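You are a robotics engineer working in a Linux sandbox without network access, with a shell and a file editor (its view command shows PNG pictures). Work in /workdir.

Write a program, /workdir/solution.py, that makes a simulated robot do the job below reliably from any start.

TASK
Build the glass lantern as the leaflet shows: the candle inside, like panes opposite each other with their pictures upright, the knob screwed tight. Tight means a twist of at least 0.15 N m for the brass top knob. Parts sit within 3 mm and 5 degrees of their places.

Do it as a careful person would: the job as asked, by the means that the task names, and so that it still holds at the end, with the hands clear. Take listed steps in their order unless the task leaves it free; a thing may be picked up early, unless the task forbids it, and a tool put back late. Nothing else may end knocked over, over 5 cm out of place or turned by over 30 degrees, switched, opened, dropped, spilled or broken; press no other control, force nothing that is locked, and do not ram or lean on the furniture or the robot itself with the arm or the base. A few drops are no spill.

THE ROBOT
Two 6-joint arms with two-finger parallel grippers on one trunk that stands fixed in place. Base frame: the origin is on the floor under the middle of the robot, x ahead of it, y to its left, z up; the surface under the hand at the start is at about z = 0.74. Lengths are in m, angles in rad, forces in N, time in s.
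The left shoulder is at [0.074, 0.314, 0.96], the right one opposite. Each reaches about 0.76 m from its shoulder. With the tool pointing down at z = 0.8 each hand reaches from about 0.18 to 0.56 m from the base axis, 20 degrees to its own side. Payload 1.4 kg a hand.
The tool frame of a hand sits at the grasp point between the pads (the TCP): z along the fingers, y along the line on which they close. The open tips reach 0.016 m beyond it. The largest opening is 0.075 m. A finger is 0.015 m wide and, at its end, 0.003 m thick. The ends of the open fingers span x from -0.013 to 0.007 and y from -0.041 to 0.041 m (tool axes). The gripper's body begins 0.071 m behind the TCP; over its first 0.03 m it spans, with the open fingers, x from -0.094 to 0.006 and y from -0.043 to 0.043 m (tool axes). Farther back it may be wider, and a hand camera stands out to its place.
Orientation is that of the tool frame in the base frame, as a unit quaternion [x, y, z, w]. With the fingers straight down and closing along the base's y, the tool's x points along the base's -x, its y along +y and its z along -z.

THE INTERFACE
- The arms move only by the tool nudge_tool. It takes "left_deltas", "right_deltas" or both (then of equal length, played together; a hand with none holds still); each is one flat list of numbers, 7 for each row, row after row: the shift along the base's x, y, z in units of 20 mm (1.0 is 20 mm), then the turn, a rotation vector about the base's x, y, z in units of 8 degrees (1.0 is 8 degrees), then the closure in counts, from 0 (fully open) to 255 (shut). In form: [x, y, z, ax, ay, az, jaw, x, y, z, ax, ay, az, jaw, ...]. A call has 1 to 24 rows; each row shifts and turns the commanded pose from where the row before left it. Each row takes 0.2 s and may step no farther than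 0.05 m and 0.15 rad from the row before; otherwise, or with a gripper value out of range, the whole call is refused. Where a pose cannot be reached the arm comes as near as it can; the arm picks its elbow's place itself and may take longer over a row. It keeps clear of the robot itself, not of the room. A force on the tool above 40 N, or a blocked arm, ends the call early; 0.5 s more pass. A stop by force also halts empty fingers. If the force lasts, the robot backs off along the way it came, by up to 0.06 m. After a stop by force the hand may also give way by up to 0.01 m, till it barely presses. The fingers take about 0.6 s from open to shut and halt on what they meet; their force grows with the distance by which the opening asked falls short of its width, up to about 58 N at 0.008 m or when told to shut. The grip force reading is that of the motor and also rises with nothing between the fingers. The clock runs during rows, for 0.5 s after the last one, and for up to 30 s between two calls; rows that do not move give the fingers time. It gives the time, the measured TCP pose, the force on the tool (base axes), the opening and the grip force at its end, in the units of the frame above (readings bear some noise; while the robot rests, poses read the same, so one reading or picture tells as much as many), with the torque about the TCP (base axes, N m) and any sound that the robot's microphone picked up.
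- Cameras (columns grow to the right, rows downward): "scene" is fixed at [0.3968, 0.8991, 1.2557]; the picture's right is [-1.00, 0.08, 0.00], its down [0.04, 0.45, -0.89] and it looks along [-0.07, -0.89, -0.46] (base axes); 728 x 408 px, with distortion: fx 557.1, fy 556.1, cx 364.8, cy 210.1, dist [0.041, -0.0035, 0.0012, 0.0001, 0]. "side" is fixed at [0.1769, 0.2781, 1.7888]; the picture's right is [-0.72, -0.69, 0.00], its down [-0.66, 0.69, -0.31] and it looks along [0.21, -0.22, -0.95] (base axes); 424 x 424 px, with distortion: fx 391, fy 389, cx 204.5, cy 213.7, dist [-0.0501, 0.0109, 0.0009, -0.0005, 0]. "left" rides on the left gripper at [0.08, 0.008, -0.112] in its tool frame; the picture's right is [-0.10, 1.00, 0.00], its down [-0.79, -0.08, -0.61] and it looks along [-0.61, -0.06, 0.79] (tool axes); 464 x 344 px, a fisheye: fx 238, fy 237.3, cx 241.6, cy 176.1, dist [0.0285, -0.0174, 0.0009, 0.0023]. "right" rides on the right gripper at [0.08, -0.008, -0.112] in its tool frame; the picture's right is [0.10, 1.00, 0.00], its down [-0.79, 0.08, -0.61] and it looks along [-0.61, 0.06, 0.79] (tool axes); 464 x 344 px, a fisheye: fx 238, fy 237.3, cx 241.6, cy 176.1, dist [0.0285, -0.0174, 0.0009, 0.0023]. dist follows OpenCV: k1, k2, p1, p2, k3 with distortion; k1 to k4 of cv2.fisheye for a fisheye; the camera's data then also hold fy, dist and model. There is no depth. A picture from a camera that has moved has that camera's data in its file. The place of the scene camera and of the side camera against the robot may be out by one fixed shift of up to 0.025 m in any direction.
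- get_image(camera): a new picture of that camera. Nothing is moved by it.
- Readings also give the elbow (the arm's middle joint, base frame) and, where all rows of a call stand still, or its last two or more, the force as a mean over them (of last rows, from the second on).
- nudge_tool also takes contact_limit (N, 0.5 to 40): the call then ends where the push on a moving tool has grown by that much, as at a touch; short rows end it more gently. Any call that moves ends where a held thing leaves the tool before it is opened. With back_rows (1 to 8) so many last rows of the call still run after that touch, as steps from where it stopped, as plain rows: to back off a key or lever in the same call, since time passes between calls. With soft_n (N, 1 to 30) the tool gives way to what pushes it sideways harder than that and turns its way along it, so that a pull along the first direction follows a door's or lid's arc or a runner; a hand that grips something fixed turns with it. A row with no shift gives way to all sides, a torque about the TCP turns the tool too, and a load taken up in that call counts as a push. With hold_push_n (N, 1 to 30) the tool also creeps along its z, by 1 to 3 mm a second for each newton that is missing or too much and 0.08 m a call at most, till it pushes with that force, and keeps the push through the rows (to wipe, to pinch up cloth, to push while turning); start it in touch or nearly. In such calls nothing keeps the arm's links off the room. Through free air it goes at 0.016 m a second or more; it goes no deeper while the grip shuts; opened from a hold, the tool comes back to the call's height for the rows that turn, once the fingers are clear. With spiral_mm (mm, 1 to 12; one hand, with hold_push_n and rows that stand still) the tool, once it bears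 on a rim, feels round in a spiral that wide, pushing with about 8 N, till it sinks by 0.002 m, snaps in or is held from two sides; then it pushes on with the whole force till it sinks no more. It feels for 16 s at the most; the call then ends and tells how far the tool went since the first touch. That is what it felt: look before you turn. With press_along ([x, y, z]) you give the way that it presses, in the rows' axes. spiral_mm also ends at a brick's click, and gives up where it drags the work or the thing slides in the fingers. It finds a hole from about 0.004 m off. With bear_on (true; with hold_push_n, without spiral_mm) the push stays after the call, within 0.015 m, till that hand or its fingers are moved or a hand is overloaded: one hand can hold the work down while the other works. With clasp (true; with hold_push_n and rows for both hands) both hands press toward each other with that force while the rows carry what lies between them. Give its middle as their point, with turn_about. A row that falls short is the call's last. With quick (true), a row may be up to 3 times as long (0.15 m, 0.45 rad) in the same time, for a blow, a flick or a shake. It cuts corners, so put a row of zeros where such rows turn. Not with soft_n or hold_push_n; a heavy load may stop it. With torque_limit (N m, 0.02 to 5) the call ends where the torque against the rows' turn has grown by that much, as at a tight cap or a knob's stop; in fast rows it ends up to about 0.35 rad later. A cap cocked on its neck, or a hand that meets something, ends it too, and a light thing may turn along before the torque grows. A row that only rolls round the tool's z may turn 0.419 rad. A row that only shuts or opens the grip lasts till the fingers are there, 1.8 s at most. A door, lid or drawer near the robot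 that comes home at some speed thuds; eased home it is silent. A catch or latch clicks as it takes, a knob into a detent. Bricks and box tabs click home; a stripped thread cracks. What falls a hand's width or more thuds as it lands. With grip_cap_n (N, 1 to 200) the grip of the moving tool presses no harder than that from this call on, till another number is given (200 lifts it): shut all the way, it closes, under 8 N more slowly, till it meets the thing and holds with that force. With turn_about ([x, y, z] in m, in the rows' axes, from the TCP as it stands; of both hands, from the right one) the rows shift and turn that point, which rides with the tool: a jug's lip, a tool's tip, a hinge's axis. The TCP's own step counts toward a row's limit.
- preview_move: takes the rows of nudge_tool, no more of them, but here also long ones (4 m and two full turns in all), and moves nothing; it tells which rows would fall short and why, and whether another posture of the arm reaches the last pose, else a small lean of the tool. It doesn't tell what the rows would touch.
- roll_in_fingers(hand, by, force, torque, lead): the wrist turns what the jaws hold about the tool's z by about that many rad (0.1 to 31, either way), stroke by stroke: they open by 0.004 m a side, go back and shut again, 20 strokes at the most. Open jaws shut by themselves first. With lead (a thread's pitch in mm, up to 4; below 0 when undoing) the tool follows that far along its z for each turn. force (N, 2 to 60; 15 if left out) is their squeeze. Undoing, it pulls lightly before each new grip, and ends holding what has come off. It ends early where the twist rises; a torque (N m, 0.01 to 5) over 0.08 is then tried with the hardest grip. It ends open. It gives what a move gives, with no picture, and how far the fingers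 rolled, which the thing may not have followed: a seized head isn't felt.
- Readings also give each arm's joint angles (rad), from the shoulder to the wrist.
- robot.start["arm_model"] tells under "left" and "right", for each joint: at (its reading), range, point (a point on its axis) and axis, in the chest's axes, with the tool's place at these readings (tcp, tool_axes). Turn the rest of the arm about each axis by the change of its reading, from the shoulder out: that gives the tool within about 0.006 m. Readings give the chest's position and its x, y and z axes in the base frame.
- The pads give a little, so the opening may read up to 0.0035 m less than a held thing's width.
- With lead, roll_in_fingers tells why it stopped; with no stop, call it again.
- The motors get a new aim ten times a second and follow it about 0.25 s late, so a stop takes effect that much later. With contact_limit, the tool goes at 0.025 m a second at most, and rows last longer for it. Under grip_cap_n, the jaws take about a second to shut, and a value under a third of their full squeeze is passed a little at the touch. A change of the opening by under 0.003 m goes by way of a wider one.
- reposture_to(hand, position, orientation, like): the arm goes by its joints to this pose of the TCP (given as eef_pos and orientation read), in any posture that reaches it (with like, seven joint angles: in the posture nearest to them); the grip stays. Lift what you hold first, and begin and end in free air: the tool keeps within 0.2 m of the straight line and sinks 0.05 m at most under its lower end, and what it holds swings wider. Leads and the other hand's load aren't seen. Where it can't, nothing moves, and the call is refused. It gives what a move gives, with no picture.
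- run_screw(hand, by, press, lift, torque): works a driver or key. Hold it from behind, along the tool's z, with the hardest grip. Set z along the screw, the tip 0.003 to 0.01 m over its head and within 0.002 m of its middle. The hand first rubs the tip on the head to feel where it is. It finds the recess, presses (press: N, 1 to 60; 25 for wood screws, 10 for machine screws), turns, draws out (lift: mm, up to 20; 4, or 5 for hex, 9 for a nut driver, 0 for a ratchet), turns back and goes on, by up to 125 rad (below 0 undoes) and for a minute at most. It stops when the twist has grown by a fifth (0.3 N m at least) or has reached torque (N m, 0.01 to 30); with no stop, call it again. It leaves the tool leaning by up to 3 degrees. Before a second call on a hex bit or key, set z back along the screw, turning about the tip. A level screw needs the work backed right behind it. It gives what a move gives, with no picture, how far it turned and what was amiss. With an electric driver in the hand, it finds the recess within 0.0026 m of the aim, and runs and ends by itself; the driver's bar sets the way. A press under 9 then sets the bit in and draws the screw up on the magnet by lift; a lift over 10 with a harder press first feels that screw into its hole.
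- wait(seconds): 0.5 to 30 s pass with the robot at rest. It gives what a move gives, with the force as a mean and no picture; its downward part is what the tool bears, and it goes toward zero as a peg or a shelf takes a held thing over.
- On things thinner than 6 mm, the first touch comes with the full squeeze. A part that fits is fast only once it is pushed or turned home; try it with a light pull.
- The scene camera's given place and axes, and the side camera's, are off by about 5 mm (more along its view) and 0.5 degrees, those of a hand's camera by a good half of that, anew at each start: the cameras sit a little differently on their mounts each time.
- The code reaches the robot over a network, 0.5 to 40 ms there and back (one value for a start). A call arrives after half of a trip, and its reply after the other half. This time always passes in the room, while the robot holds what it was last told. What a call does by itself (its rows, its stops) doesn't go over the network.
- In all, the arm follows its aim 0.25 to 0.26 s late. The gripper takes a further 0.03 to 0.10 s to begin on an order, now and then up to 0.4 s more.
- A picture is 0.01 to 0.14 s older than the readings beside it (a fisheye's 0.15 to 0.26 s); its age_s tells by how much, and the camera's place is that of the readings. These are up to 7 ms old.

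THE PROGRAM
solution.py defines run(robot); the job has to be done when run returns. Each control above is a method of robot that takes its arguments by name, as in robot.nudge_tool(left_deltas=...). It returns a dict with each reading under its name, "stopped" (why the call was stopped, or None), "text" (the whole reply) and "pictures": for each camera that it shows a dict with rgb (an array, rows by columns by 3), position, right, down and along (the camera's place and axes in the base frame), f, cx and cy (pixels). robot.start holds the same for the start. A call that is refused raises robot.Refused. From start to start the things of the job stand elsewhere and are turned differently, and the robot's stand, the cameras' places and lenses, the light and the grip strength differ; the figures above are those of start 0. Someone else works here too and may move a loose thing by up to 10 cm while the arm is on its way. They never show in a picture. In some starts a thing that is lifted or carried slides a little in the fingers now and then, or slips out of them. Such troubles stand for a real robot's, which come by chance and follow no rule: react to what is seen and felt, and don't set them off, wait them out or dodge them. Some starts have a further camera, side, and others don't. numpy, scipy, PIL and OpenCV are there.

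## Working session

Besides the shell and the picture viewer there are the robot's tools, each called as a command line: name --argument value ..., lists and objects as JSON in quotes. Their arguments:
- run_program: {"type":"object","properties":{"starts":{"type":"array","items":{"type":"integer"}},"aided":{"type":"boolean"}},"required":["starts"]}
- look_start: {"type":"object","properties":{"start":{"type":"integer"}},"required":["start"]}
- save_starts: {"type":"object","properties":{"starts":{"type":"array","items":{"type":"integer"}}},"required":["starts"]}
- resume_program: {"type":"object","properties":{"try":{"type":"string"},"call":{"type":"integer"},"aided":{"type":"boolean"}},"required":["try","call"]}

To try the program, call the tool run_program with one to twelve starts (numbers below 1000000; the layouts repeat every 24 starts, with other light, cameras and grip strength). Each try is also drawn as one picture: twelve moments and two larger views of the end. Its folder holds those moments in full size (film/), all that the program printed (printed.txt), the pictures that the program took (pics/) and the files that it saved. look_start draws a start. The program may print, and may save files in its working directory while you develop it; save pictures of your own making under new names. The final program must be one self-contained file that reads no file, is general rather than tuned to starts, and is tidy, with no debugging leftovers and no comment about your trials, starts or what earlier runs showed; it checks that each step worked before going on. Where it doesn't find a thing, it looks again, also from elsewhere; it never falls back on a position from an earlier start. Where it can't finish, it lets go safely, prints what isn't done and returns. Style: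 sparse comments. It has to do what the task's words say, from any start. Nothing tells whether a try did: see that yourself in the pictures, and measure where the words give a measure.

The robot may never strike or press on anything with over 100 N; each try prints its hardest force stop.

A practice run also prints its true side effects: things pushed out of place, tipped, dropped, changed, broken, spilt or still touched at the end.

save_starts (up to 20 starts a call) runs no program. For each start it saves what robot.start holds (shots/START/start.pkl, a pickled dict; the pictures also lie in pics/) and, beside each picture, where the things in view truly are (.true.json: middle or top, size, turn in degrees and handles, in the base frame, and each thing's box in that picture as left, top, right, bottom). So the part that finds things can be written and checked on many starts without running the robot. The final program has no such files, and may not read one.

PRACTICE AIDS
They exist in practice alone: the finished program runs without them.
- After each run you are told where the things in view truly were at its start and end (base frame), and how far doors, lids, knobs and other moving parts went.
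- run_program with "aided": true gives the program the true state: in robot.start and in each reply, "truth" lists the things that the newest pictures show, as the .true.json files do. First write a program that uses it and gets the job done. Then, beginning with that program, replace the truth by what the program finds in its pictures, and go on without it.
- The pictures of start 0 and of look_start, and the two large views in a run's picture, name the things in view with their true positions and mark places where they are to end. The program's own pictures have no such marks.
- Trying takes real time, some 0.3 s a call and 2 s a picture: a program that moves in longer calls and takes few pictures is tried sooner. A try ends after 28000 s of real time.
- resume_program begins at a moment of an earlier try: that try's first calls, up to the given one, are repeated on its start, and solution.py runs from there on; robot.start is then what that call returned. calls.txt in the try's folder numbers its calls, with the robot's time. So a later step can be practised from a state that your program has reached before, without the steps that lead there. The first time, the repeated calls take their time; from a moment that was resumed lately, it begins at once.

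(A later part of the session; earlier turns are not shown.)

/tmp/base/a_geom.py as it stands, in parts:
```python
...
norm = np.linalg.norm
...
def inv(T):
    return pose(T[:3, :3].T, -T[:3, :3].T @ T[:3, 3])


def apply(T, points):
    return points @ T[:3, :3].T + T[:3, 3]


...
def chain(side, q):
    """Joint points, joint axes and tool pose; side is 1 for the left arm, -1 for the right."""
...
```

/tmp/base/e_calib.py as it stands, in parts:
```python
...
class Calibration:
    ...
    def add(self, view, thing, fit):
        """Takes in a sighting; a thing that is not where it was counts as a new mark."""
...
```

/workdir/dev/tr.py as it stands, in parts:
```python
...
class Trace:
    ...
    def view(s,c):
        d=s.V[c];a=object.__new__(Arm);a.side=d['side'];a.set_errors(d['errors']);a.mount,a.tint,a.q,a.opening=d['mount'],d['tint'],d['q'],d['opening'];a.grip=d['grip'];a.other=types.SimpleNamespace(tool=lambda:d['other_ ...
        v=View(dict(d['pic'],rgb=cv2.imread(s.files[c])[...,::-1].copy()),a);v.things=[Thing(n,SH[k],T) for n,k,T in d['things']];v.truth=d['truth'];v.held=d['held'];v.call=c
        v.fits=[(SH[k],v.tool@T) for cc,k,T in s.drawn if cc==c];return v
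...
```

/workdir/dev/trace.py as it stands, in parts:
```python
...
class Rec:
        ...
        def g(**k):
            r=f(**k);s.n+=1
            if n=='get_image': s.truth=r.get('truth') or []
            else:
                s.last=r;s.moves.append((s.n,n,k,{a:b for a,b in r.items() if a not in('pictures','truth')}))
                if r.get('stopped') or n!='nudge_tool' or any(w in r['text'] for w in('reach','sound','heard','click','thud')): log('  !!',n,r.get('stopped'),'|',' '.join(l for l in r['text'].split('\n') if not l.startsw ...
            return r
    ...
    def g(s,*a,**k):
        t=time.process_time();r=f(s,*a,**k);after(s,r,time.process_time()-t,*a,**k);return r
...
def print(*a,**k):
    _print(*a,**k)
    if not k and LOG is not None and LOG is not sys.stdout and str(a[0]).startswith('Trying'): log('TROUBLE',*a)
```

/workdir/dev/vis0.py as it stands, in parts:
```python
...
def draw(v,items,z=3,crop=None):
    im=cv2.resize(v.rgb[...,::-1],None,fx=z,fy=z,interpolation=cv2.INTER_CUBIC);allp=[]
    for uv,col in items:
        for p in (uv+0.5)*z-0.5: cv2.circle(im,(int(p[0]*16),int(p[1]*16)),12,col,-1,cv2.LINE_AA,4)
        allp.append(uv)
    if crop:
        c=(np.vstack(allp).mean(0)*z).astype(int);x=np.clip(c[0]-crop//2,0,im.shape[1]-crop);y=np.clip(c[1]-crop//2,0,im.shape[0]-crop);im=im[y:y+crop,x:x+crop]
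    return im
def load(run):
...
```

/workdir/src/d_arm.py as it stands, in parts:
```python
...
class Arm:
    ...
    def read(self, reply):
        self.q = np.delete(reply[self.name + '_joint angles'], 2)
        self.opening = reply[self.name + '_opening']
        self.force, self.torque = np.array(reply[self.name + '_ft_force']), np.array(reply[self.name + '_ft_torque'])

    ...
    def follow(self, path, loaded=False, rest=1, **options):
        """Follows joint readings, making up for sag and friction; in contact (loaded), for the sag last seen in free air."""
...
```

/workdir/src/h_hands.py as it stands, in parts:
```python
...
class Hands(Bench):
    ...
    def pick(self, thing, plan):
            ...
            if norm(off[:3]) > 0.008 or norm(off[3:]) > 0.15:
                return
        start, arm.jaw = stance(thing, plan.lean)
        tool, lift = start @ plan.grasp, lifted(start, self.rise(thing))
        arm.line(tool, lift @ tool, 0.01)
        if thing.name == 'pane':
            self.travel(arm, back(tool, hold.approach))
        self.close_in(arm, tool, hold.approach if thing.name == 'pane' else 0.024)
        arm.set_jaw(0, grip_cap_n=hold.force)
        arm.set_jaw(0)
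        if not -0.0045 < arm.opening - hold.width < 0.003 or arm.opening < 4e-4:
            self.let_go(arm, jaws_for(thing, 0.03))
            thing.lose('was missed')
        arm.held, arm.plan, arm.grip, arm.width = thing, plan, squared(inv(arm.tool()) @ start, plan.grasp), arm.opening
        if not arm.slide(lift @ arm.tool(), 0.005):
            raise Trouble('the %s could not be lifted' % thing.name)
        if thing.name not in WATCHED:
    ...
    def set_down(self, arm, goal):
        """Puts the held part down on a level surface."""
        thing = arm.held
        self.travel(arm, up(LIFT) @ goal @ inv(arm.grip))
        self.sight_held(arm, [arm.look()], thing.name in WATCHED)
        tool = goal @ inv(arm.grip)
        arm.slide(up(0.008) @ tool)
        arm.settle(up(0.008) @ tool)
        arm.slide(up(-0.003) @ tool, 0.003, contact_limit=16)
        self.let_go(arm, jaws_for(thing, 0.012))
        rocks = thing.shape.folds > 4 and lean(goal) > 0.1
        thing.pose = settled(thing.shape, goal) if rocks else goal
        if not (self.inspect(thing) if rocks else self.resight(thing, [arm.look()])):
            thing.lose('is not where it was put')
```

View /workdir/v/a.png

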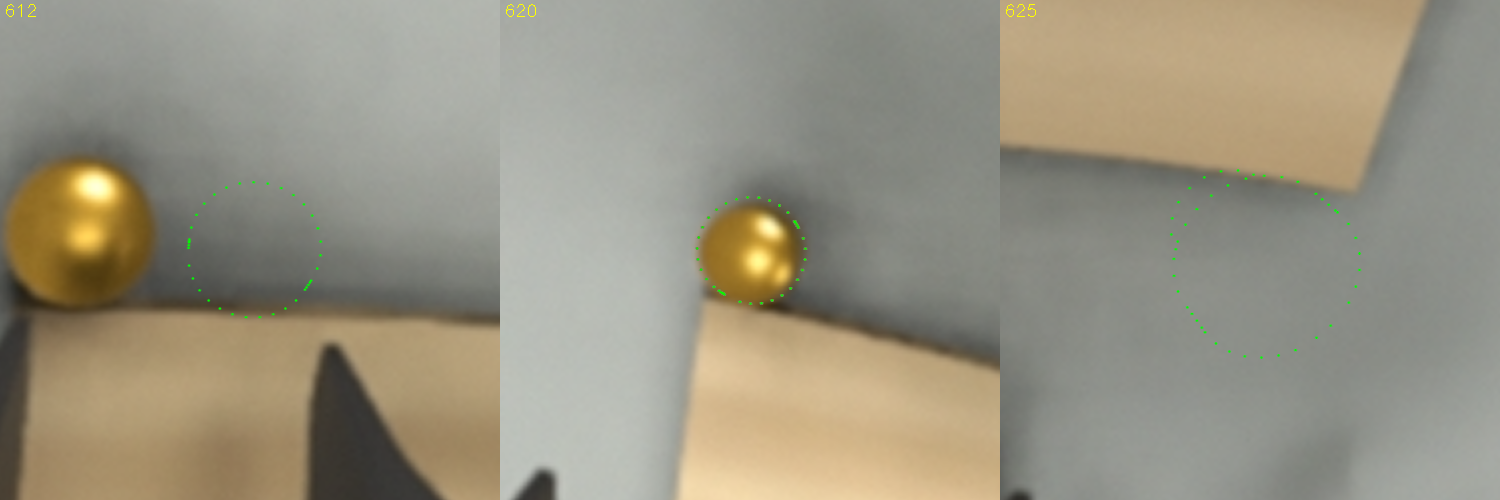

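View /workdir/v/b.png

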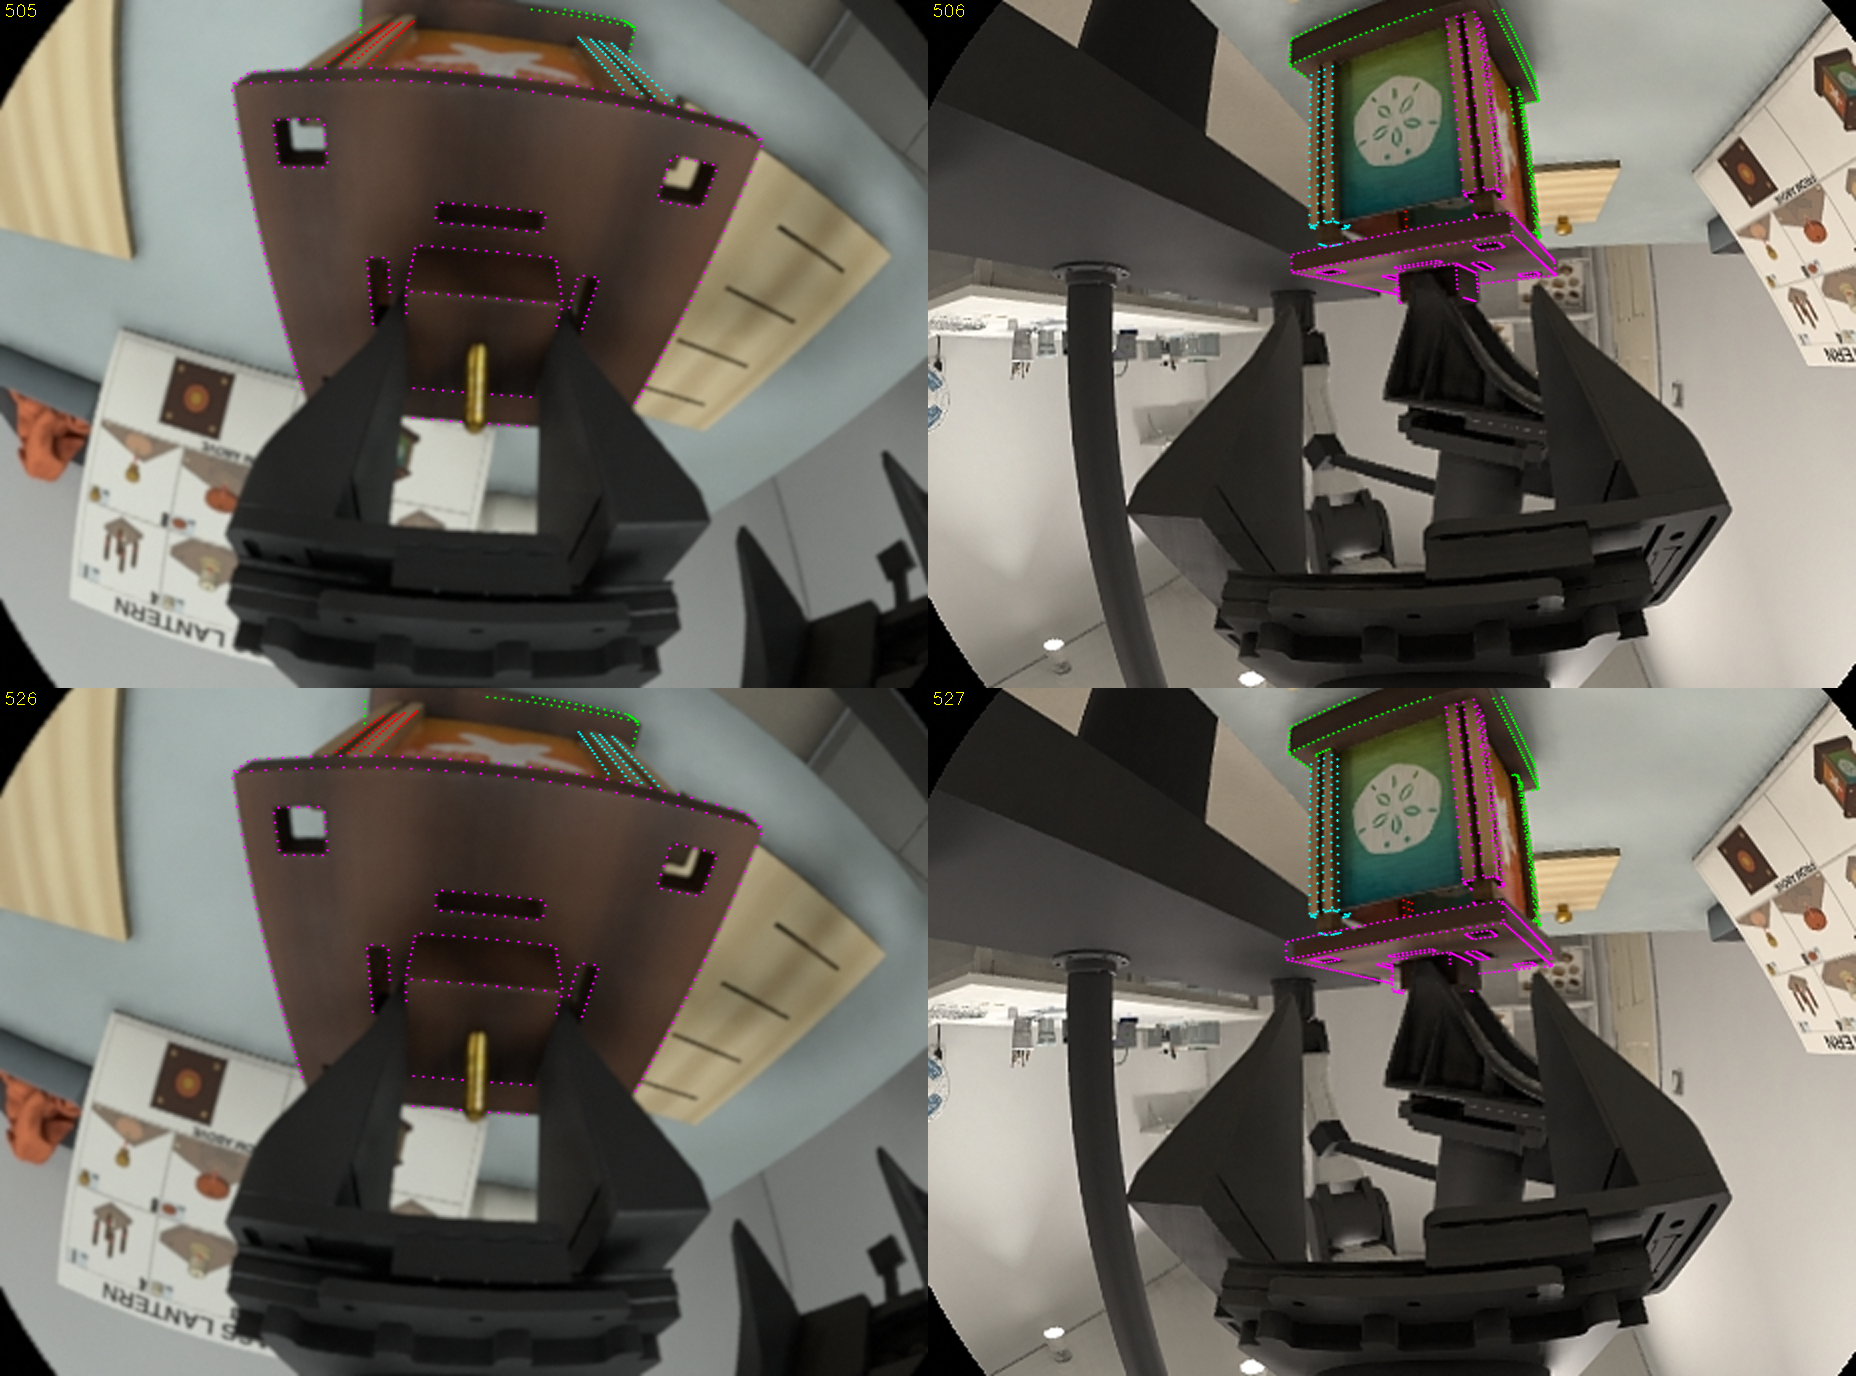

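```bash
cd /workdir; export OMP_NUM_THREADS=1; cat dev/replay.py; python - <<'E'
import sys
sys.argv=['x'];exec(open('/workdir/dev/tr.py').read())
t=Trace('041_start79')
F=pickle.load(open(t.dir+'/follow.pkl','rb'))
for f in F:
    if 608<=f[0]<=616: print(f[0],f[1],f[3],'goal',f[6],'q',f[9],'F',f[10])
for m in t.moves:
    if 610<=m[0]<=613: print(m[0],len(m[2].get('right_deltas',[]))//7,m[3]['text'][:700])
v=t.view(612);k=[x for x in v.things if x.name=='knob'][0];print(k.pose,v.fits[0][1],v.tool)
cv2.imwrite('/workdir/v/a.png',draw(v,[(x.shape,x.pose) for x in v.things],2))
E
```

```text
# python dev/replay.py RUN... : re-runs the estimator on the recorded pictures of watched insertions
import sys,os
runs=sys.argv[1:];sys.argv=['x']
exec(open('/workdir/dev/tr.py').read())
if os.environ.get('SRC'):
    for f in sorted(glob.glob(os.environ['SRC']+'/*.py')): exec(compile(open(f).read(),f,'exec'))
    SH.update({'plinth':PLINTH,'roof':ROOF,'post':POST,'rack':RACK,'board':BOARD,'pane0':PANES[0],'pane1':PANES[1],'cup':CUP,'candle':CANDLE,'cowl':COWL,'knob':KNOB})
exec(os.environ.get('X',''))
TRUE={'lantern plinth':'plinth','lantern roof':'roof','grooved post':'post','starfish pane':'pane','sand dollar pane':'pane','brass candle cup':'cup','stub candle':'candle','copper cowl':'cowl','brass top knob':'knob'}
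SEATS={'post':POST_SEATS,'pane':PANE_SEATS,'cup':[CUP_SEAT],'candle':[CANDLE_SEAT],'roof':[ROOF_SEAT],'cowl':[COWL_SEAT],'knob':[KNOB_SEAT]}
def bench(v):
    B=object.__new__(Builder);B.things=[t for t in v.things if t.name not in('rack','board')];B.boards=[t for t in v.things if t.name in('rack','board')]
    for t in B.things: setattr(B,t.name,t)
    for t in B.things:
        for s in SEATS.get(t.name,()):
            L=inv(B.plinth.pose)@t.pose
            if norm((L-s)[:3,3])<.004: t.seat=aligned(s,L,t.shape.folds);t.play=inv(t.seat)@L
    return B
def truerel(v2,B,t,yaw):
    tr=[x for v in v2 for x in v.truth];p=[x for x in tr if x['name']=='lantern plinth'];c=[x for x in tr if TRUE.get(x['name'])==t.name]
    m=apply(t.pose,np.array([0,0,{'roof':.029}.get(t.name,t.shape.middle[2])]))
    if not p or not c: return np.full(3,np.nan)
    x=min(c,key=lambda x:norm(m-x['centre']));return apply(inv(B.plinth.pose),m)-.013*Z-(np.array(x['centre'])-p[0]['centre'])@rz(yaw)
if __name__=='__main__' and runs:
  E=collections.defaultdict(list)
  for run in runs:
    t=Trace(run);cur=None;last=-99;old=None
    for c,d in sorted(t.V.items()):
        w=t.V.get(c+1)
        if not(d['held'] in os.environ.get('K','post pane roof').split() and w and w['side']!=d['side']): continue
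        vs=[t.view(c),t.view(c+1)];arm=vs[0].arm;vs[1].arm.held=None
        key=sum(x.seat is not None for x in bench(vs[0]).things if norm((x.pose-vs[0].tool@d['grip'])[:3,3])>1e-3),d['held']
        first=key!=old;old=key
        if first:
            B=bench(vs[0]);held=min(B.things,key=lambda x:norm((x.pose-vs[0].tool@d['grip'])[:3,3]));held.seat=None
            L=inv(B.plinth.pose)@held.pose;seat=aligned(min(SEATS[held.name],key=lambda s:norm((L-s)[:2,3])),L,held.shape.folds);grip=grip0=d['grip'];st={'match':0};yaw=heading(B.plinth.pose);o=[];E[held.name].append((run[-2:],c,o))
        arm.held,arm.grip,arm.plan=held,grip,Plan(0,arm,inv(grip0),0,0,0);arm.__dict__.update(st);arm.other=vs[1].arm;vs[1].arm.drift=np.eye(4) if first else dr;hasattr(Arm,"drift") and vs[1].place(vs[1].arm.drift);arm.look=lambda:vs[0];vs[1].arm.look=lambda:vs[1];held.pose=arm.tool()@grip
        z=(inv(B.plinth.pose@seat)@held.pose)[2,3];fresh=first or z>HOLDS[held.name].entry+.002
        try: off=B.offset(arm,seat,first,fresh)
        except Trouble as e: print(run,c,e);old=None;continue
        dr=vs[1].arm.drift;grip=arm.grip;st={k:v for k,v in arm.__dict__.items() if k in('match','sighted')}
        e=truerel(vs,B,held,yaw)@seat[:3,:3]*1e3;o.append(e)
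        if os.environ.get('V'): print(c,held.name,fresh,'off',off[:3]*1e3,np.degrees(off[3:]),'err',e,'g',untwist(inv(grip0)@grip)[:3]*1e3,np.degrees(untwist(inv(grip0)@grip)[3:]),'m%.2f'%(arm.sighted.match if hasattr(arm,'sighted') else arm.match))
  for k,L in E.items():
    M=np.array([np.nanmedian(o,0) for r,c,o in L if o]);A=np.vstack([o for r,c,o in L if o])
    print(k,len(M),'rms of medians',np.sqrt(np.nanmean(M**2,0)),'rms all',np.sqrt(np.nanmean(A**2,0)),'worst',[(r,c,np.nanmax(abs(np.array(o)),0).round(1)) for r,c,o in L if o and np.nanmax(abs(np.array(o)))>2.2])
609 -1 26 goal [ 0.92  0.47  1.1   1.46  1.49 -1.1 ] q [ 0.93  0.48  1.11  1.46  1.5  -1.09] F [0.3 0.7 0.4]
611 -1 20 goal [-0.25  1.21  0.55  1.27  1.8  -1.74] q [-0.25  1.22  0.52  1.23  1.8  -1.73] F [-5.5  0.5 -0.3]
614 -1 38 goal [-0.48  0.7   1.19  0.91  1.61  1.92] q [-0.47  0.69  1.22  0.96  1.6   1.93] F [1.4 0.3 0.7]
611 21 clock: 921.7
left_eef_pos: [0.2047, 0.4277, 0.983]
left_orientation: [-0.395, 0.917, 0.005, -0.05]
left_ft_force: [-0.6, -0.3, -0.8]
left_mean force: [0.07, -0.13, 0.16]
left_ft_torque: [-0.02, -0.02, 0.01]
left_opening: 0.075
left_finger_force: 0.0
left_joint angles: [-0.712, -0.052, 0.0, 1.885, 1.4, 1.611, 0.103]
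left_elbow: [0.0653, 0.3045, 1.2242]
right_eef_pos: [0.5894, -0.5187, 0.8498]
right_orientation: [-0.66, 0.737, -0.138, -0.045]
right_ft_force: [-5.5, 0.5, -0.3]
right_mean force: [-4.73, 0.99, -1.1]
right_ft_torque: [-0.06, -0.18, -0.02]
right_opening: 0.0446
right_finger_force: 0.0
right_joint angles: [-0.251, 1.218, 0.0, 0.515, 1.227, 1.799, -1.733]
right_elbow: [0.3176, -0.367
613 24 clock: 927.3
left_eef_pos: [0.2047, 0.4279, 0.9831]
left_orientation: [-0.395, 0.917, 0.005, -0.05]
left_ft_force: [0.0, -1.3, -0.5]
left_ft_torque: [-0.02, 0.0, 0.01]
left_opening: 0.075
left_finger_force: 0.0
left_joint angles: [-0.712, -0.052, 0.0, 1.885, 1.4, 1.611, 0.103]
left_elbow: [0.0653, 0.3045, 1.2242]
right_eef_pos: [0.5205, -0.4817, 0.8764]
right_orientation: [0.495, 0.861, -0.038, 0.115]
right_ft_force: [6.7, -1.9, -0.2]
right_ft_torque: [0.02, 0.01, 0.03]
right_opening: 0.0746
right_finger_force: 0.0
right_joint angles: [-0.394, 0.885, 0.0, 0.951, 1.084, 1.674, 0.637]
right_elbow: [0.2657, -0.3858, 1.1256]
right joints allow a turn about the tool's z of: [1.396, -2.793]
chest 
[[ 0.08 -1.   -0.04  0.58]
 [ 0.89  0.09 -0.44 -0.52]
 [ 0.44  0.    0.9   0.75]
 [ 0.    0.    0.    1.  ]] [[ 0.08 -1.   -0.04  0.58]
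 [ 0.9   0.09 -0.44 -0.51]
 [ 0.44 -0.    0.9   0.75]
 [ 0.    0.    0.    1.  ]] [[-0.1  -0.99  0.03  0.59]
 [-0.96  0.09 -0.25 -0.51]
 [ 0.25 -0.06 -0.97  0.84]
 [ 0.    0.    0.    1.  ]]
```

View /workdir/v/a.png

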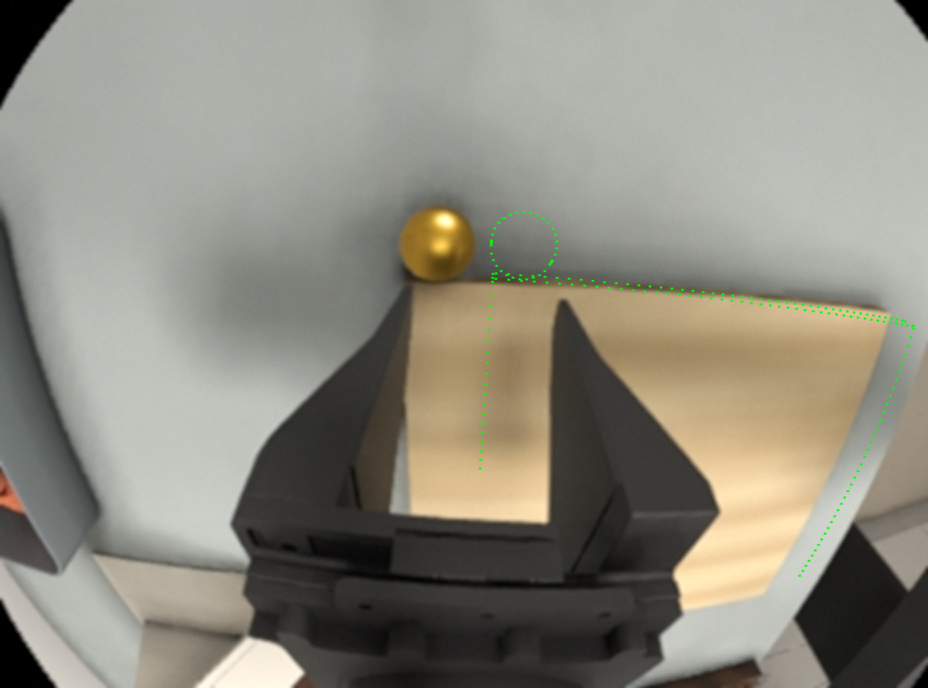

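```bash
cd /workdir; export OMP_NUM_THREADS=1; ls runs/041_start79/pics | sed -n '5,8p'; cat > /tmp/z.py <<'E'
import sys,json,os
sys.argv=['x'];exec(open('/workdir/dev/tr.py').read())
for d in sorted(glob.glob('/workdir/runs/041*')):
    t=Trace(os.path.basename(d));M={};D=[]
    for c in sorted(t.V):
        v=t.V[c];f=t.files[c][:-4]+'.json'
        if not os.path.exists(f): continue
        j=json.load(open(f));T=chain(v['side'],v['q'])[2];p=apply(inv(T),np.array(j['position']))
        M.setdefault(v['side'],[]).append((c,p))
    for s,L in M.items():
        m=np.median([p for c,p in L],0);D+=[(c,round(norm(p-m)*1e3,1)) for c,p in L]
    print(d[-2:],len(D),'median',np.median([x for c,x in D]),[x for x in D if x[1]>1])
print(j)
E
python /tmp/z.py
```

```text
000_scene.json
000_scene.png
000_side.json
000_side.png
73 258 median 0.6 [(13, np.float64(1.1)), (17, np.float64(1.4)), (80, np.float64(1.4)), (132, np.float64(1.2)), (230, np.float64(1.1)), (244, np.float64(1.3)), (259, np.float64(1.4)), (303, np.float64(1.4)), (326, np.float64(1.1)), (329, np.float64(1.3)), (380, np.float64(1.2)), (383, np.float64(1.4)), (431, np.float64(1.1)), (434, np.float64(1.2)), (468, np.float64(1.2)), (471, np.float64(1.1)), (485, np.float64(1.4)), (501, np.float64(1.2)), (504, np.float64(1.3)), (526, np.float64(1.2)), (546, np.float64(1.1)), (551, np.float64(1.1)), (638, np.float64(1.3)), (643, np.float64(1.3)), (649, np.float64(1.1)), (661, np.float64(1.5)), (667, np.float64(1.6)), (674, np.float64(1.3)), (686, np.float64(1.3)), (692, np.float64(1.1)), (697, np.float64(1.2)), (703, np.float64(1.5)), (718, np.float64(1.2)), (738, np.float64(1.6)), (749, np.float64(1.3)), (755, np.float64(1.2)), (761, np.float64(1.2)), (768, np.float64(1.2)), (773, np.float64(1.2)), (779, np.float64(1.1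)), (785, np.float64(1.1)), (793, np.float64(1.2)), (599, np.float64(1.1))]
74 294 median 0.6499999999999999 [(3, np.float64(1.4)), (5, np.float64(1.6)), (9, np.float64(1.3)), (11, np.float64(1.2)), (80, np.float64(1.1)), (84, np.float64(1.2)), (117, np.float64(1.1)), (225, np.float64(1.7)), (227, np.float64(1.2)), (257, np.float64(1.3)), (259, np.float64(1.6)), (307, np.float64(1.4)), (348, np.float64(2.0)), (391, np.float64(1.2)), (393, np.float64(2.1)), (403, np.float64(1.3)), (409, np.float64(1.9)), (412, np.float64(1.7)), (415, np.float64(1.4)), (418, np.float64(1.3)), (422, np.float64(1.5)), (425, np.float64(1.6)), (428, np.float64(1.5)), (431, np.float64(1.6)), (434, np.float64(1.3)), (437, np.float64(1.4)), (440, np.float64(1.3)), (444, np.float64(1.2)), (453, np.float64(1.4)), (560, np.float64(1.1)), (565, np.float64(2.3)), (575, np.float64(1.3)), (579, np.float64(1.7)), (582, np.float64(1.7)), (585, np.float64(1.4)), (588, np.float64(1.4)), (591, np.float64(1.6)), (594, np.float64(1.9)), (598, np.float64(1.8)), (606, np.float64(1.6)), (627, np.float64(1.2)), (631, np.float64(1.2)), (634, np.float64(1.2)), (637, np.float64(1.2)), (641, np.float64(1.2)), (726, np.float64(1.3)), (731, np.float64(1.5)), (734, np.float64(1.5)), (736, np.float64(1.2)), (738, np.float64(1.1)), (740, np.float64(1.3)), (742, np.float64(1.6)), (745, np.float64(1.5)), (747, np.float64(1.5)), (752, np.float64(1.3)), (758, np.float64(1.4)), (767, np.float64(1.7)), (777, np.float64(1.6)), (787, np.float64(1.6)), (795, np.float64(1.8)), (804, np.float64(1.6)), (813, np.float64(1.8)), (822, np.float64(1.8)), (834, np.float64(1.6)), (842, np.float64(1.9)), (851, np.float64(1.7)), (174, np.float64(1.4)), (177, np.float64(1.1)), (191, np.float64(1.1))]
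76 280 median 0.5 [(5, np.float64(1.2)), (133, np.float64(1.1)), (291, np.float64(1.5)), (365, np.float64(1.2)), (378, np.float64(1.1)), (385, np.float64(1.3)), (388, np.float64(1.2)), (391, np.float64(1.1)), (397, np.float64(1.4)), (401, np.float64(1.3)), (411, np.float64(1.6)), (456, np.float64(1.2)), (459, np.float64(1.5)), (479, np.float64(1.3)), (482, np.float64(1.2)), (488, np.float64(1.6)), (491, np.float64(1.4)), (494, np.float64(1.6)), (498, np.float64(1.6)), (645, np.float64(1.1)), (648, np.float64(1.3)), (653, np.float64(1.2)), (699, np.float64(1.4)), (704, np.float64(1.1)), (716, np.float64(1.6)), (733, np.float64(1.5)), (742, np.float64(1.4)), (752, np.float64(1.7)), (761, np.float64(1.7)), (769, np.float64(1.1)), (779, np.float64(1.7)), (788, np.float64(1.3)), (796, np.float64(1.6)), (805, np.float64(1.9))]
77 243 median 0.6 [(3, np.float64(1.5)), (5, np.float64(1.5)), (9, np.float64(1.3)), (11, np.float64(1.5)), (55, np.float64(1.1)), (59, np.float64(1.1)), (67, np.float64(1.2)), (81, np.float64(1.3)), (91, np.float64(1.3)), (93, np.float64(1.1)), (110, np.float64(1.3)), (126, np.float64(1.1)), (130, np.float64(1.1)), (132, np.float64(1.4)), (134, np.float64(1.1)), (140, np.float64(1.3)), (142, np.float64(1.4)), (147, np.float64(1.6)), (149, np.float64(1.2)), (173, np.float64(1.2)), (180, np.float64(1.4)), (184, np.float64(1.2)), (186, np.float64(1.1)), (215, np.float64(1.2)), (217, np.float64(1.3)), (252, np.float64(1.2)), (254, np.float64(1.3)), (283, np.float64(2.1)), (323, np.float64(1.1)), (328, np.float64(1.7)), (338, np.float64(1.2)), (342, np.float64(1.2)), (349, np.float64(1.5)), (352, np.float64(1.3)), (355, np.float64(1.1)), (358, np.float64(1.4)), (361, np.float64(1.4)), (372, np.float64(1.1)), (374, np.float64(1.8)), (421, np.float64(2.4)), (431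, np.float64(1.4)), (437, np.float64(1.7)), (440, np.float64(1.2)), (443, np.float64(1.6)), (446, np.float64(1.1)), (449, np.float64(1.6)), (452, np.float64(1.3)), (456, np.float64(1.2)), (464, np.float64(1.5)), (579, np.float64(1.3)), (604, np.float64(1.1)), (616, np.float64(1.7)), (625, np.float64(1.5)), (633, np.float64(1.6)), (642, np.float64(1.4)), (652, np.float64(1.4)), (661, np.float64(1.1)), (669, np.float64(1.6)), (679, np.float64(1.6)), (687, np.float64(1.5)), (696, np.float64(1.5)), (703, np.float64(1.4))]
78 263 median 0.6 [(3, np.float64(1.7)), (5, np.float64(1.2)), (9, np.float64(1.3)), (15, np.float64(1.6)), (17, np.float64(1.3)), (54, np.float64(1.3)), (76, np.float64(1.3)), (100, np.float64(1.1)), (102, np.float64(2.1)), (169, np.float64(1.2)), (198, np.float64(1.1)), (200, np.float64(1.2)), (272, np.float64(1.6)), (291, np.float64(1.2)), (297, np.float64(1.5)), (316, np.float64(1.4)), (366, np.float64(1.9)), (380, np.float64(1.4)), (383, np.float64(1.2)), (386, np.float64(1.4)), (389, np.float64(1.3)), (392, np.float64(1.3)), (395, np.float64(1.3)), (398, np.float64(1.1)), (402, np.float64(1.2)), (407, np.float64(1.1)), (412, np.float64(1.9)), (463, np.float64(1.1)), (468, np.float64(1.3)), (484, np.float64(1.4)), (491, np.float64(1.4)), (494, np.float64(1.1)), (510, np.float64(1.4)), (518, np.float64(1.8)), (534, np.float64(2.5)), (544, np.float64(2.3)), (550, np.float64(2.3)), (553, np.float64(2.3)), (556, np.float64(2.3)), (560, np.float64(2.4)), (628, np.float64(1.2)), (632, np.float64(1.4)), (634, np.float64(1.3)), (639, np.float64(1.1)), (160, np.float64(1.2)), (163, np.float64(1.1)), (574, np.float64(1.3))]
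79 306 median 0.6 [(3, np.float64(1.6)), (5, np.float64(1.3)), (11, np.float64(1.3)), (85, np.float64(1.6)), (87, np.float64(1.1)), (159, np.float64(1.6)), (161, np.float64(1.6)), (173, np.float64(1.5)), (177, np.float64(1.6)), (184, np.float64(1.8)), (187, np.float64(1.3)), (190, np.float64(1.8)), (194, np.float64(1.4)), (232, np.float64(1.5)), (234, np.float64(1.5)), (287, np.float64(1.6)), (289, np.float64(1.3)), (300, np.float64(1.8)), (344, np.float64(1.5)), (348, np.float64(1.4)), (353, np.float64(1.8)), (356, np.float64(1.4)), (359, np.float64(1.5)), (362, np.float64(1.5)), (365, np.float64(1.6)), (368, np.float64(1.6)), (372, np.float64(1.4)), (376, np.float64(1.4)), (424, np.float64(1.5)), (427, np.float64(1.6)), (441, np.float64(1.5)), (447, np.float64(1.8)), (450, np.float64(1.2)), (453, np.float64(1.3)), (457, np.float64(1.3)), (460, np.float64(1.8)), (463, np.float64(1.5)), (466, np.float64(1.6)), (472, np.float64(1.7)), (476, np.float64(1.4)), (481, np.float64(1.3)), (483, np.float64(1.5)), (531, np.float64(1.3)), (533, np.float64(1.4)), (632, np.float64(1.2)), (636, np.float64(1.4)), (672, np.float64(1.7)), (676, np.float64(1.4)), (678, np.float64(1.6)), (37, np.float64(1.2)), (467, np.float64(1.1)), (470, np.float64(1.1)), (473, np.float64(1.1)), (477, np.float64(1.1)), (620, np.float64(1.1)), (681, np.float64(1.1))]
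82 251 median 0.6 [(79, np.float64(1.2)), (285, np.float64(1.9)), (334, np.float64(1.7)), (346, np.float64(1.3)), (349, np.float64(1.1)), (355, np.float64(1.3)), (358, np.float64(1.2)), (361, np.float64(1.4)), (377, np.float64(1.8)), (427, np.float64(1.5)), (441, np.float64(1.1)), (451, np.float64(1.3)), (457, np.float64(1.2)), (460, np.float64(1.5)), (467, np.float64(1.3)), (475, np.float64(1.1)), (493, np.float64(1.5)), (498, np.float64(1.6)), (508, np.float64(1.7)), (511, np.float64(1.9)), (514, np.float64(1.9)), (518, np.float64(1.7)), (646, np.float64(1.3)), (651, np.float64(1.2)), (655, np.float64(1.1)), (657, np.float64(1.1)), (669, np.float64(1.5)), (678, np.float64(1.9)), (687, np.float64(1.7)), (696, np.float64(1.6)), (706, np.float64(1.6)), (715, np.float64(1.8)), (723, np.float64(1.5)), (734, np.float64(1.8)), (742, np.float64(1.6)), (751, np.float64(1.7)), (758, np.float64(1.5))]
84 324 median 0.6 [(7, np.float64(1.2)), (17, np.float64(1.9)), (75, np.float64(1.9)), (77, np.float64(1.8)), (152, np.float64(1.4)), (159, np.float64(1.5)), (164, np.float64(1.4)), (167, np.float64(1.3)), (170, np.float64(1.4)), (173, np.float64(1.3)), (177, np.float64(1.8)), (182, np.float64(2.1)), (184, np.float64(1.3)), (198, np.float64(1.6)), (202, np.float64(1.4)), (208, np.float64(1.6)), (211, np.float64(1.7)), (215, np.float64(1.5)), (233, np.float64(1.2)), (239, np.float64(1.6)), (243, np.float64(1.5)), (246, np.float64(1.1)), (249, np.float64(1.2)), (253, np.float64(1.4)), (258, np.float64(1.6)), (260, np.float64(1.6)), (293, np.float64(1.9)), (306, np.float64(1.3)), (310, np.float64(1.2)), (313, np.float64(1.3)), (316, np.float64(1.5)), (322, np.float64(1.1)), (325, np.float64(1.3)), (328, np.float64(1.2)), (337, np.float64(1.5)), (340, np.float64(2.2)), (343, np.float64(1.8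)), (386, np.float64(2.0)), (389, np.float64(1.8)), (401, np.float64(1.4)), (407, np.float64(1.2)), (415, np.float64(1.2)), (418, np.float64(1.5)), (421, np.float64(1.4)), (424, np.float64(1.4)), (438, np.float64(2.0)), (441, np.float64(1.5)), (452, np.float64(1.2)), (485, np.float64(1.4)), (576, np.float64(1.1)), (579, np.float64(1.1)), (586, np.float64(1.1)), (589, np.float64(1.1)), (592, np.float64(1.1)), (600, np.float64(1.2)), (697, np.float64(2.0)), (729, np.float64(1.1)), (741, np.float64(1.6)), (747, np.float64(1.1)), (749, np.float64(1.3)), (751, np.float64(1.2)), (753, np.float64(1.3)), (756, np.float64(1.1)), (758, np.float64(1.2)), (762, np.float64(1.4)), (770, np.float64(1.2)), (780, np.float64(1.6)), (789, np.float64(1.6)), (806, np.float64(2.1)), (815, np.float64(1.2)), (823, np.float64(1.3)), (832, np.float64(1.3)), (841, np.float64(1.5)), (850, np.float64(1.2))]
85 278 median 0.7 [(7, np.float64(1.8)), (11, np.float64(1.6)), (13, np.float64(1.2)), (17, np.float64(1.4)), (81, np.float64(1.9)), (83, np.float64(2.3)), (181, np.float64(2.0)), (187, np.float64(1.7)), (197, np.float64(1.9)), (201, np.float64(1.6)), (204, np.float64(1.6)), (207, np.float64(1.7)), (211, np.float64(1.6)), (230, np.float64(1.6)), (237, np.float64(1.9)), (244, np.float64(1.8)), (247, np.float64(2.2)), (250, np.float64(1.5)), (254, np.float64(2.0)), (260, np.float64(1.1)), (272, np.float64(1.8)), (277, np.float64(1.6)), (280, np.float64(1.6)), (283, np.float64(1.4)), (287, np.float64(1.7)), (306, np.float64(1.7)), (310, np.float64(1.9)), (313, np.float64(1.4)), (316, np.float64(1.5)), (320, np.float64(1.4)), (369, np.float64(1.9)), (372, np.float64(1.5)), (386, np.float64(1.5)), (389, np.float64(1.6)), (392, np.float64(1.6)), (395, np.float64(1.4)), (398, np.float64(1.5)), (401, np.float64(1.5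)), (404, np.float64(1.4)), (407, np.float64(1.1)), (411, np.float64(1.4)), (415, np.float64(1.9)), (417, np.float64(1.5)), (420, np.float64(1.7)), (466, np.float64(1.9)), (487, np.float64(1.6)), (492, np.float64(1.5)), (495, np.float64(1.2)), (498, np.float64(1.7)), (501, np.float64(1.7)), (504, np.float64(1.6)), (507, np.float64(1.5)), (511, np.float64(1.6)), (516, np.float64(2.1)), (518, np.float64(1.6)), (539, np.float64(1.2)), (546, np.float64(1.3)), (549, np.float64(1.3)), (552, np.float64(1.3)), (556, np.float64(1.4)), (614, np.float64(1.6)), (616, np.float64(1.8)), (623, np.float64(1.7)), (839, np.float64(1.1)), (40, np.float64(1.2)), (52, np.float64(1.2)), (69, np.float64(1.2)), (163, np.float64(1.1))]
88 362 median 0.4 [(3, np.float64(1.4)), (5, np.float64(1.1)), (7, np.float64(1.8)), (9, np.float64(1.1)), (11, np.float64(1.7)), (13, np.float64(1.8)), (17, np.float64(2.5)), (77, np.float64(2.0)), (79, np.float64(2.1)), (81, np.float64(2.3)), (141, np.float64(1.3)), (143, np.float64(1.2)), (155, np.float64(1.1)), (164, np.float64(1.4)), (167, np.float64(1.6)), (170, np.float64(1.7)), (174, np.float64(1.1)), (178, np.float64(1.8)), (180, np.float64(1.7)), (191, np.float64(2.0)), (194, np.float64(2.3)), (197, np.float64(2.5)), (200, np.float64(1.9)), (204, np.float64(2.2)), (209, np.float64(1.3)), (211, np.float64(1.4)), (222, np.float64(2.2)), (226, np.float64(2.5)), (229, np.float64(2.2)), (232, np.float64(2.2)), (235, np.float64(2.2)), (238, np.float64(2.2)), (242, np.float64(2.0)), (246, np.float64(1.7)), (248, np.float64(1.2)), (260, np.float64(2.1)), (268, np.float64(2.3)), (271, np.float64(1.9)), (274, np.float64(2.3)), (277, np.float64(2.0)), (281, np.float64(1.8))]
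94 107 median 0.5 [(5, np.float64(1.3)), (17, np.float64(1.3)), (51, np.float64(1.3)), (89, np.float64(1.4)), (96, np.float64(1.3)), (98, np.float64(1.2)), (102, np.float64(1.2)), (176, np.float64(1.4)), (183, np.float64(1.4)), (185, np.float64(1.5)), (190, np.float64(1.2)), (192, np.float64(1.2)), (253, np.float64(1.5)), (260, np.float64(2.0)), (262, np.float64(1.9)), (278, np.float64(1.3)), (283, np.float64(1.7))]
95 246 median 0.6 [(87, np.float64(1.1)), (214, np.float64(1.1)), (262, np.float64(1.2)), (264, np.float64(1.2)), (303, np.float64(1.6)), (351, np.float64(1.4)), (362, np.float64(1.1)), (367, np.float64(1.1)), (376, np.float64(1.1)), (401, np.float64(1.6)), (443, np.float64(1.3)), (446, np.float64(1.8)), (456, np.float64(1.1)), (467, np.float64(1.6)), (470, np.float64(1.3)), (475, np.float64(1.1)), (478, np.float64(1.7)), (481, np.float64(1.2)), (490, np.float64(1.1)), (494, np.float64(1.2)), (517, np.float64(1.3)), (520, np.float64(1.3)), (526, np.float64(1.3)), (529, np.float64(1.3)), (532, np.float64(1.3)), (536, np.float64(1.3)), (607, np.float64(1.1)), (609, np.float64(1.2)), (611, np.float64(1.5)), (613, np.float64(1.3)), (615, np.float64(1.5)), (628, np.float64(1.5)), (645, np.float64(1.2)), (653, np.float64(1.1)), (663, np.float64(1.3)), (672, np.float64(1.3)), (689, np.float64(1.6)), (697, np.float64(1.1)), (706, np.float64(1.2)), (716, np.float64(1.1)), (101, np.float64(1.1)), (183, np.float64(1.1)), (389, np.float64(1.1)), (393, np.float64(1.1)), (461, np.float64(1.4)), (468, np.float64(1.3)), (471, np.float64(1.3)), (476, np.float64(1.2)), (479, np.float64(1.1)), (482, np.float64(1.1)), (485, np.float64(1.1)), (488, np.float64(1.1)), (491, np.float64(1.1)), (495, np.float64(1.1))]
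{'position': [0.3518, 0.0047, 1.087], 'right': [-0.9847, 0.1666, -0.0505], 'down': [0.1081, 0.8124, 0.573], 'along': [0.1365, 0.5588, -0.818], 'f': 238.0, 'cx': 241.6, 'cy': 176.1, 'fy': 237.3, 'dist': [0.0285, -0.0174, 0.0009, 0.0023], 'model': 'fisheye', 'age_s': 0.219}
```

```bash
cd /workdir; export OMP_NUM_THREADS=1; cat > /tmp/z.py <<'E'
import sys,json,os
sys.argv=['x'];exec(open('/workdir/dev/tr.py').read())
D=[];G=[]
for d in sorted(glob.glob('/workdir/runs/041*')):
    t=Trace(os.path.basename(d))
    for a,b in zip(t.moves,t.moves[1:]):
        for s,o in(('left','right'),('right','left')):
            if s+'_deltas' in a[2] and o+'_deltas' in b[2]: D.append((round(norm(np.subtract(a[3][s+'_eef_pos'],b[3][s+'_eef_pos']))*1e3,1),d[-2:],a[0],len(a[2][s+'_deltas'])//7))
    last=0
    for a,b in zip(t.moves,t.moves[1:]):
        k=[k for k in b[2] if 'deltas' in k]
        if k and 'contact_limit' not in b[2] and 'grip_cap_n' not in b[2]:
            s=k[0][:-7];n=len(b[2][k[0]])//7
            if s+'_mean force' in b[3] or 1: G.append((round(norm(b[3][s+'_ft_force']),1),d[-2:],b[0],n,round(b[3]['clock']-a[3]['clock']-.2*n-.5,1)))
print(len(D),np.percentile([x[0] for x in D],[50,90,99]),[tuple(map(str,x)) for x in sorted(D)[-8:]])
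t=Trace('041_start79')
for m in t.moves:
    if m[0]==611: print(np.reshape(m[2]['right_deltas'],(-1,7))[-8:]);print(m[3]['text'][690:])
print([g for g in G if g[1]=='79' and 605<g[2]<616])
E
python /tmp/z.py
```

```text
506 [0.1  0.3  0.99] [('0.8', '85', '611', '17'), ('0.9', '84', '500', '23'), ('1.0', '85', '322', '24'), ('1.1', '79', '495', '6'), ('1.1', '79', '526', '7'), ('1.1', '85', '362', '7'), ('1.1', '95', '455', '24'), ('1.6', '79', '297', '7')]
[[  0.32  -1.71  -0.47  -0.14   0.01  -0.22 105.4 ]
 [  0.19  -1.74  -0.48  -0.14   0.03  -0.22 105.4 ]
 [  0.06  -1.77  -0.49  -0.14   0.04  -0.22 105.4 ]
 [ -0.08  -1.78  -0.5   -0.14   0.05  -0.22 105.4 ]
 [ -0.22  -1.79  -0.5   -0.13   0.06  -0.22 105.4 ]
 [ -0.36  -1.78  -0.51  -0.13   0.07  -0.22 105.4 ]
 [  0.     0.     0.     0.     0.    -0.   105.4 ]
 [  0.     0.     0.     0.     0.     0.   105.4 ]]
76, -0.3678, 1.0504]
right joints allow a turn about the tool's z of: [0.0, -0.175]
chest position: [0.0, -0.0001, 0.96]
chest axes: [[1.0, 0.0, 0.0], [0.0, 1.0, 0.0], [0.0, 0.0, 1.0]]
[(np.float64(1.4), '79', 606, 16, 0.4), (np.float64(1.6), '79', 608, 24, 0.1), (np.float64(0.9), '79', 609, 3, 0.0), (np.float64(5.5), '79', 611, 21, 0.8), (np.float64(7.0), '79', 613, 24, 0.3), (np.float64(1.6), '79', 614, 15, 0.1)]
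```

```bash
cd /workdir; export OMP_NUM_THREADS=1; cat > /tmp/z.py <<'E'
import sys,json,os
sys.argv=['x'];exec(open('/workdir/dev/tr.py').read())
S=collections.defaultdict(set);N=[]
for d in sorted(glob.glob('/workdir/runs/0[3-9]*')):
    try: t=Trace(os.path.basename(d))
    except Exception: continue
    for c,v in t.V.items():
        for x in v['truth']:
            if x['name'] in('brass top knob','stub candle','copper cowl','brass candle cup') and not v['held'] and x['centre'][2]<.8 and 4<x['tilt']: S[x['name']].add((int(d.split('start')[1])%24,x['tilt']//3*3,'early' if c<60 else 'late'))
    if '041' in d:
        N+=[round(norm(f[6]-f[9]),3) for f in pickle.load(open(d+'/follow.pkl','rb')) if not f[2] and f[3]>6]
for k,v in S.items(): print(k,sorted(v))
print(len(N),np.percentile(N,[50,75,90,97,99])*1e3)
E
python /tmp/z.py
```

```text
copper cowl [(0, 12, 'late'), (0, 15, 'early'), (0, 15, 'late'), (1, 12, 'early'), (1, 12, 'late'), (6, 15, 'early'), (6, 15, 'late'), (6, 156, 'late'), (6, 162, 'late'), (9, 18, 'early'), (9, 18, 'late'), (10, 24, 'early'), (10, 24, 'late'), (16, 12, 'early'), (16, 12, 'late'), (20, 180, 'late'), (22, 15, 'late')]
stub candle [(1, 18, 'early'), (1, 18, 'late'), (5, 90, 'early'), (5, 90, 'late'), (11, 21, 'early'), (11, 21, 'late'), (17, 21, 'early'), (17, 21, 'late'), (20, 90, 'late'), (20, 180, 'late')]
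brass top knob [(3, 93, 'early'), (3, 93, 'late'), (10, 180, 'late'), (11, 72, 'late'), (20, 72, 'late')]
brass candle cup [(14, 15, 'early'), (14, 15, 'late'), (20, 18, 'early'), (20, 18, 'late'), (20, 90, 'late'), (20, 180, 'late'), (23, 18, 'early'), (23, 18, 'late')]
1452 [11. 16. 23. 34. 50.]
```

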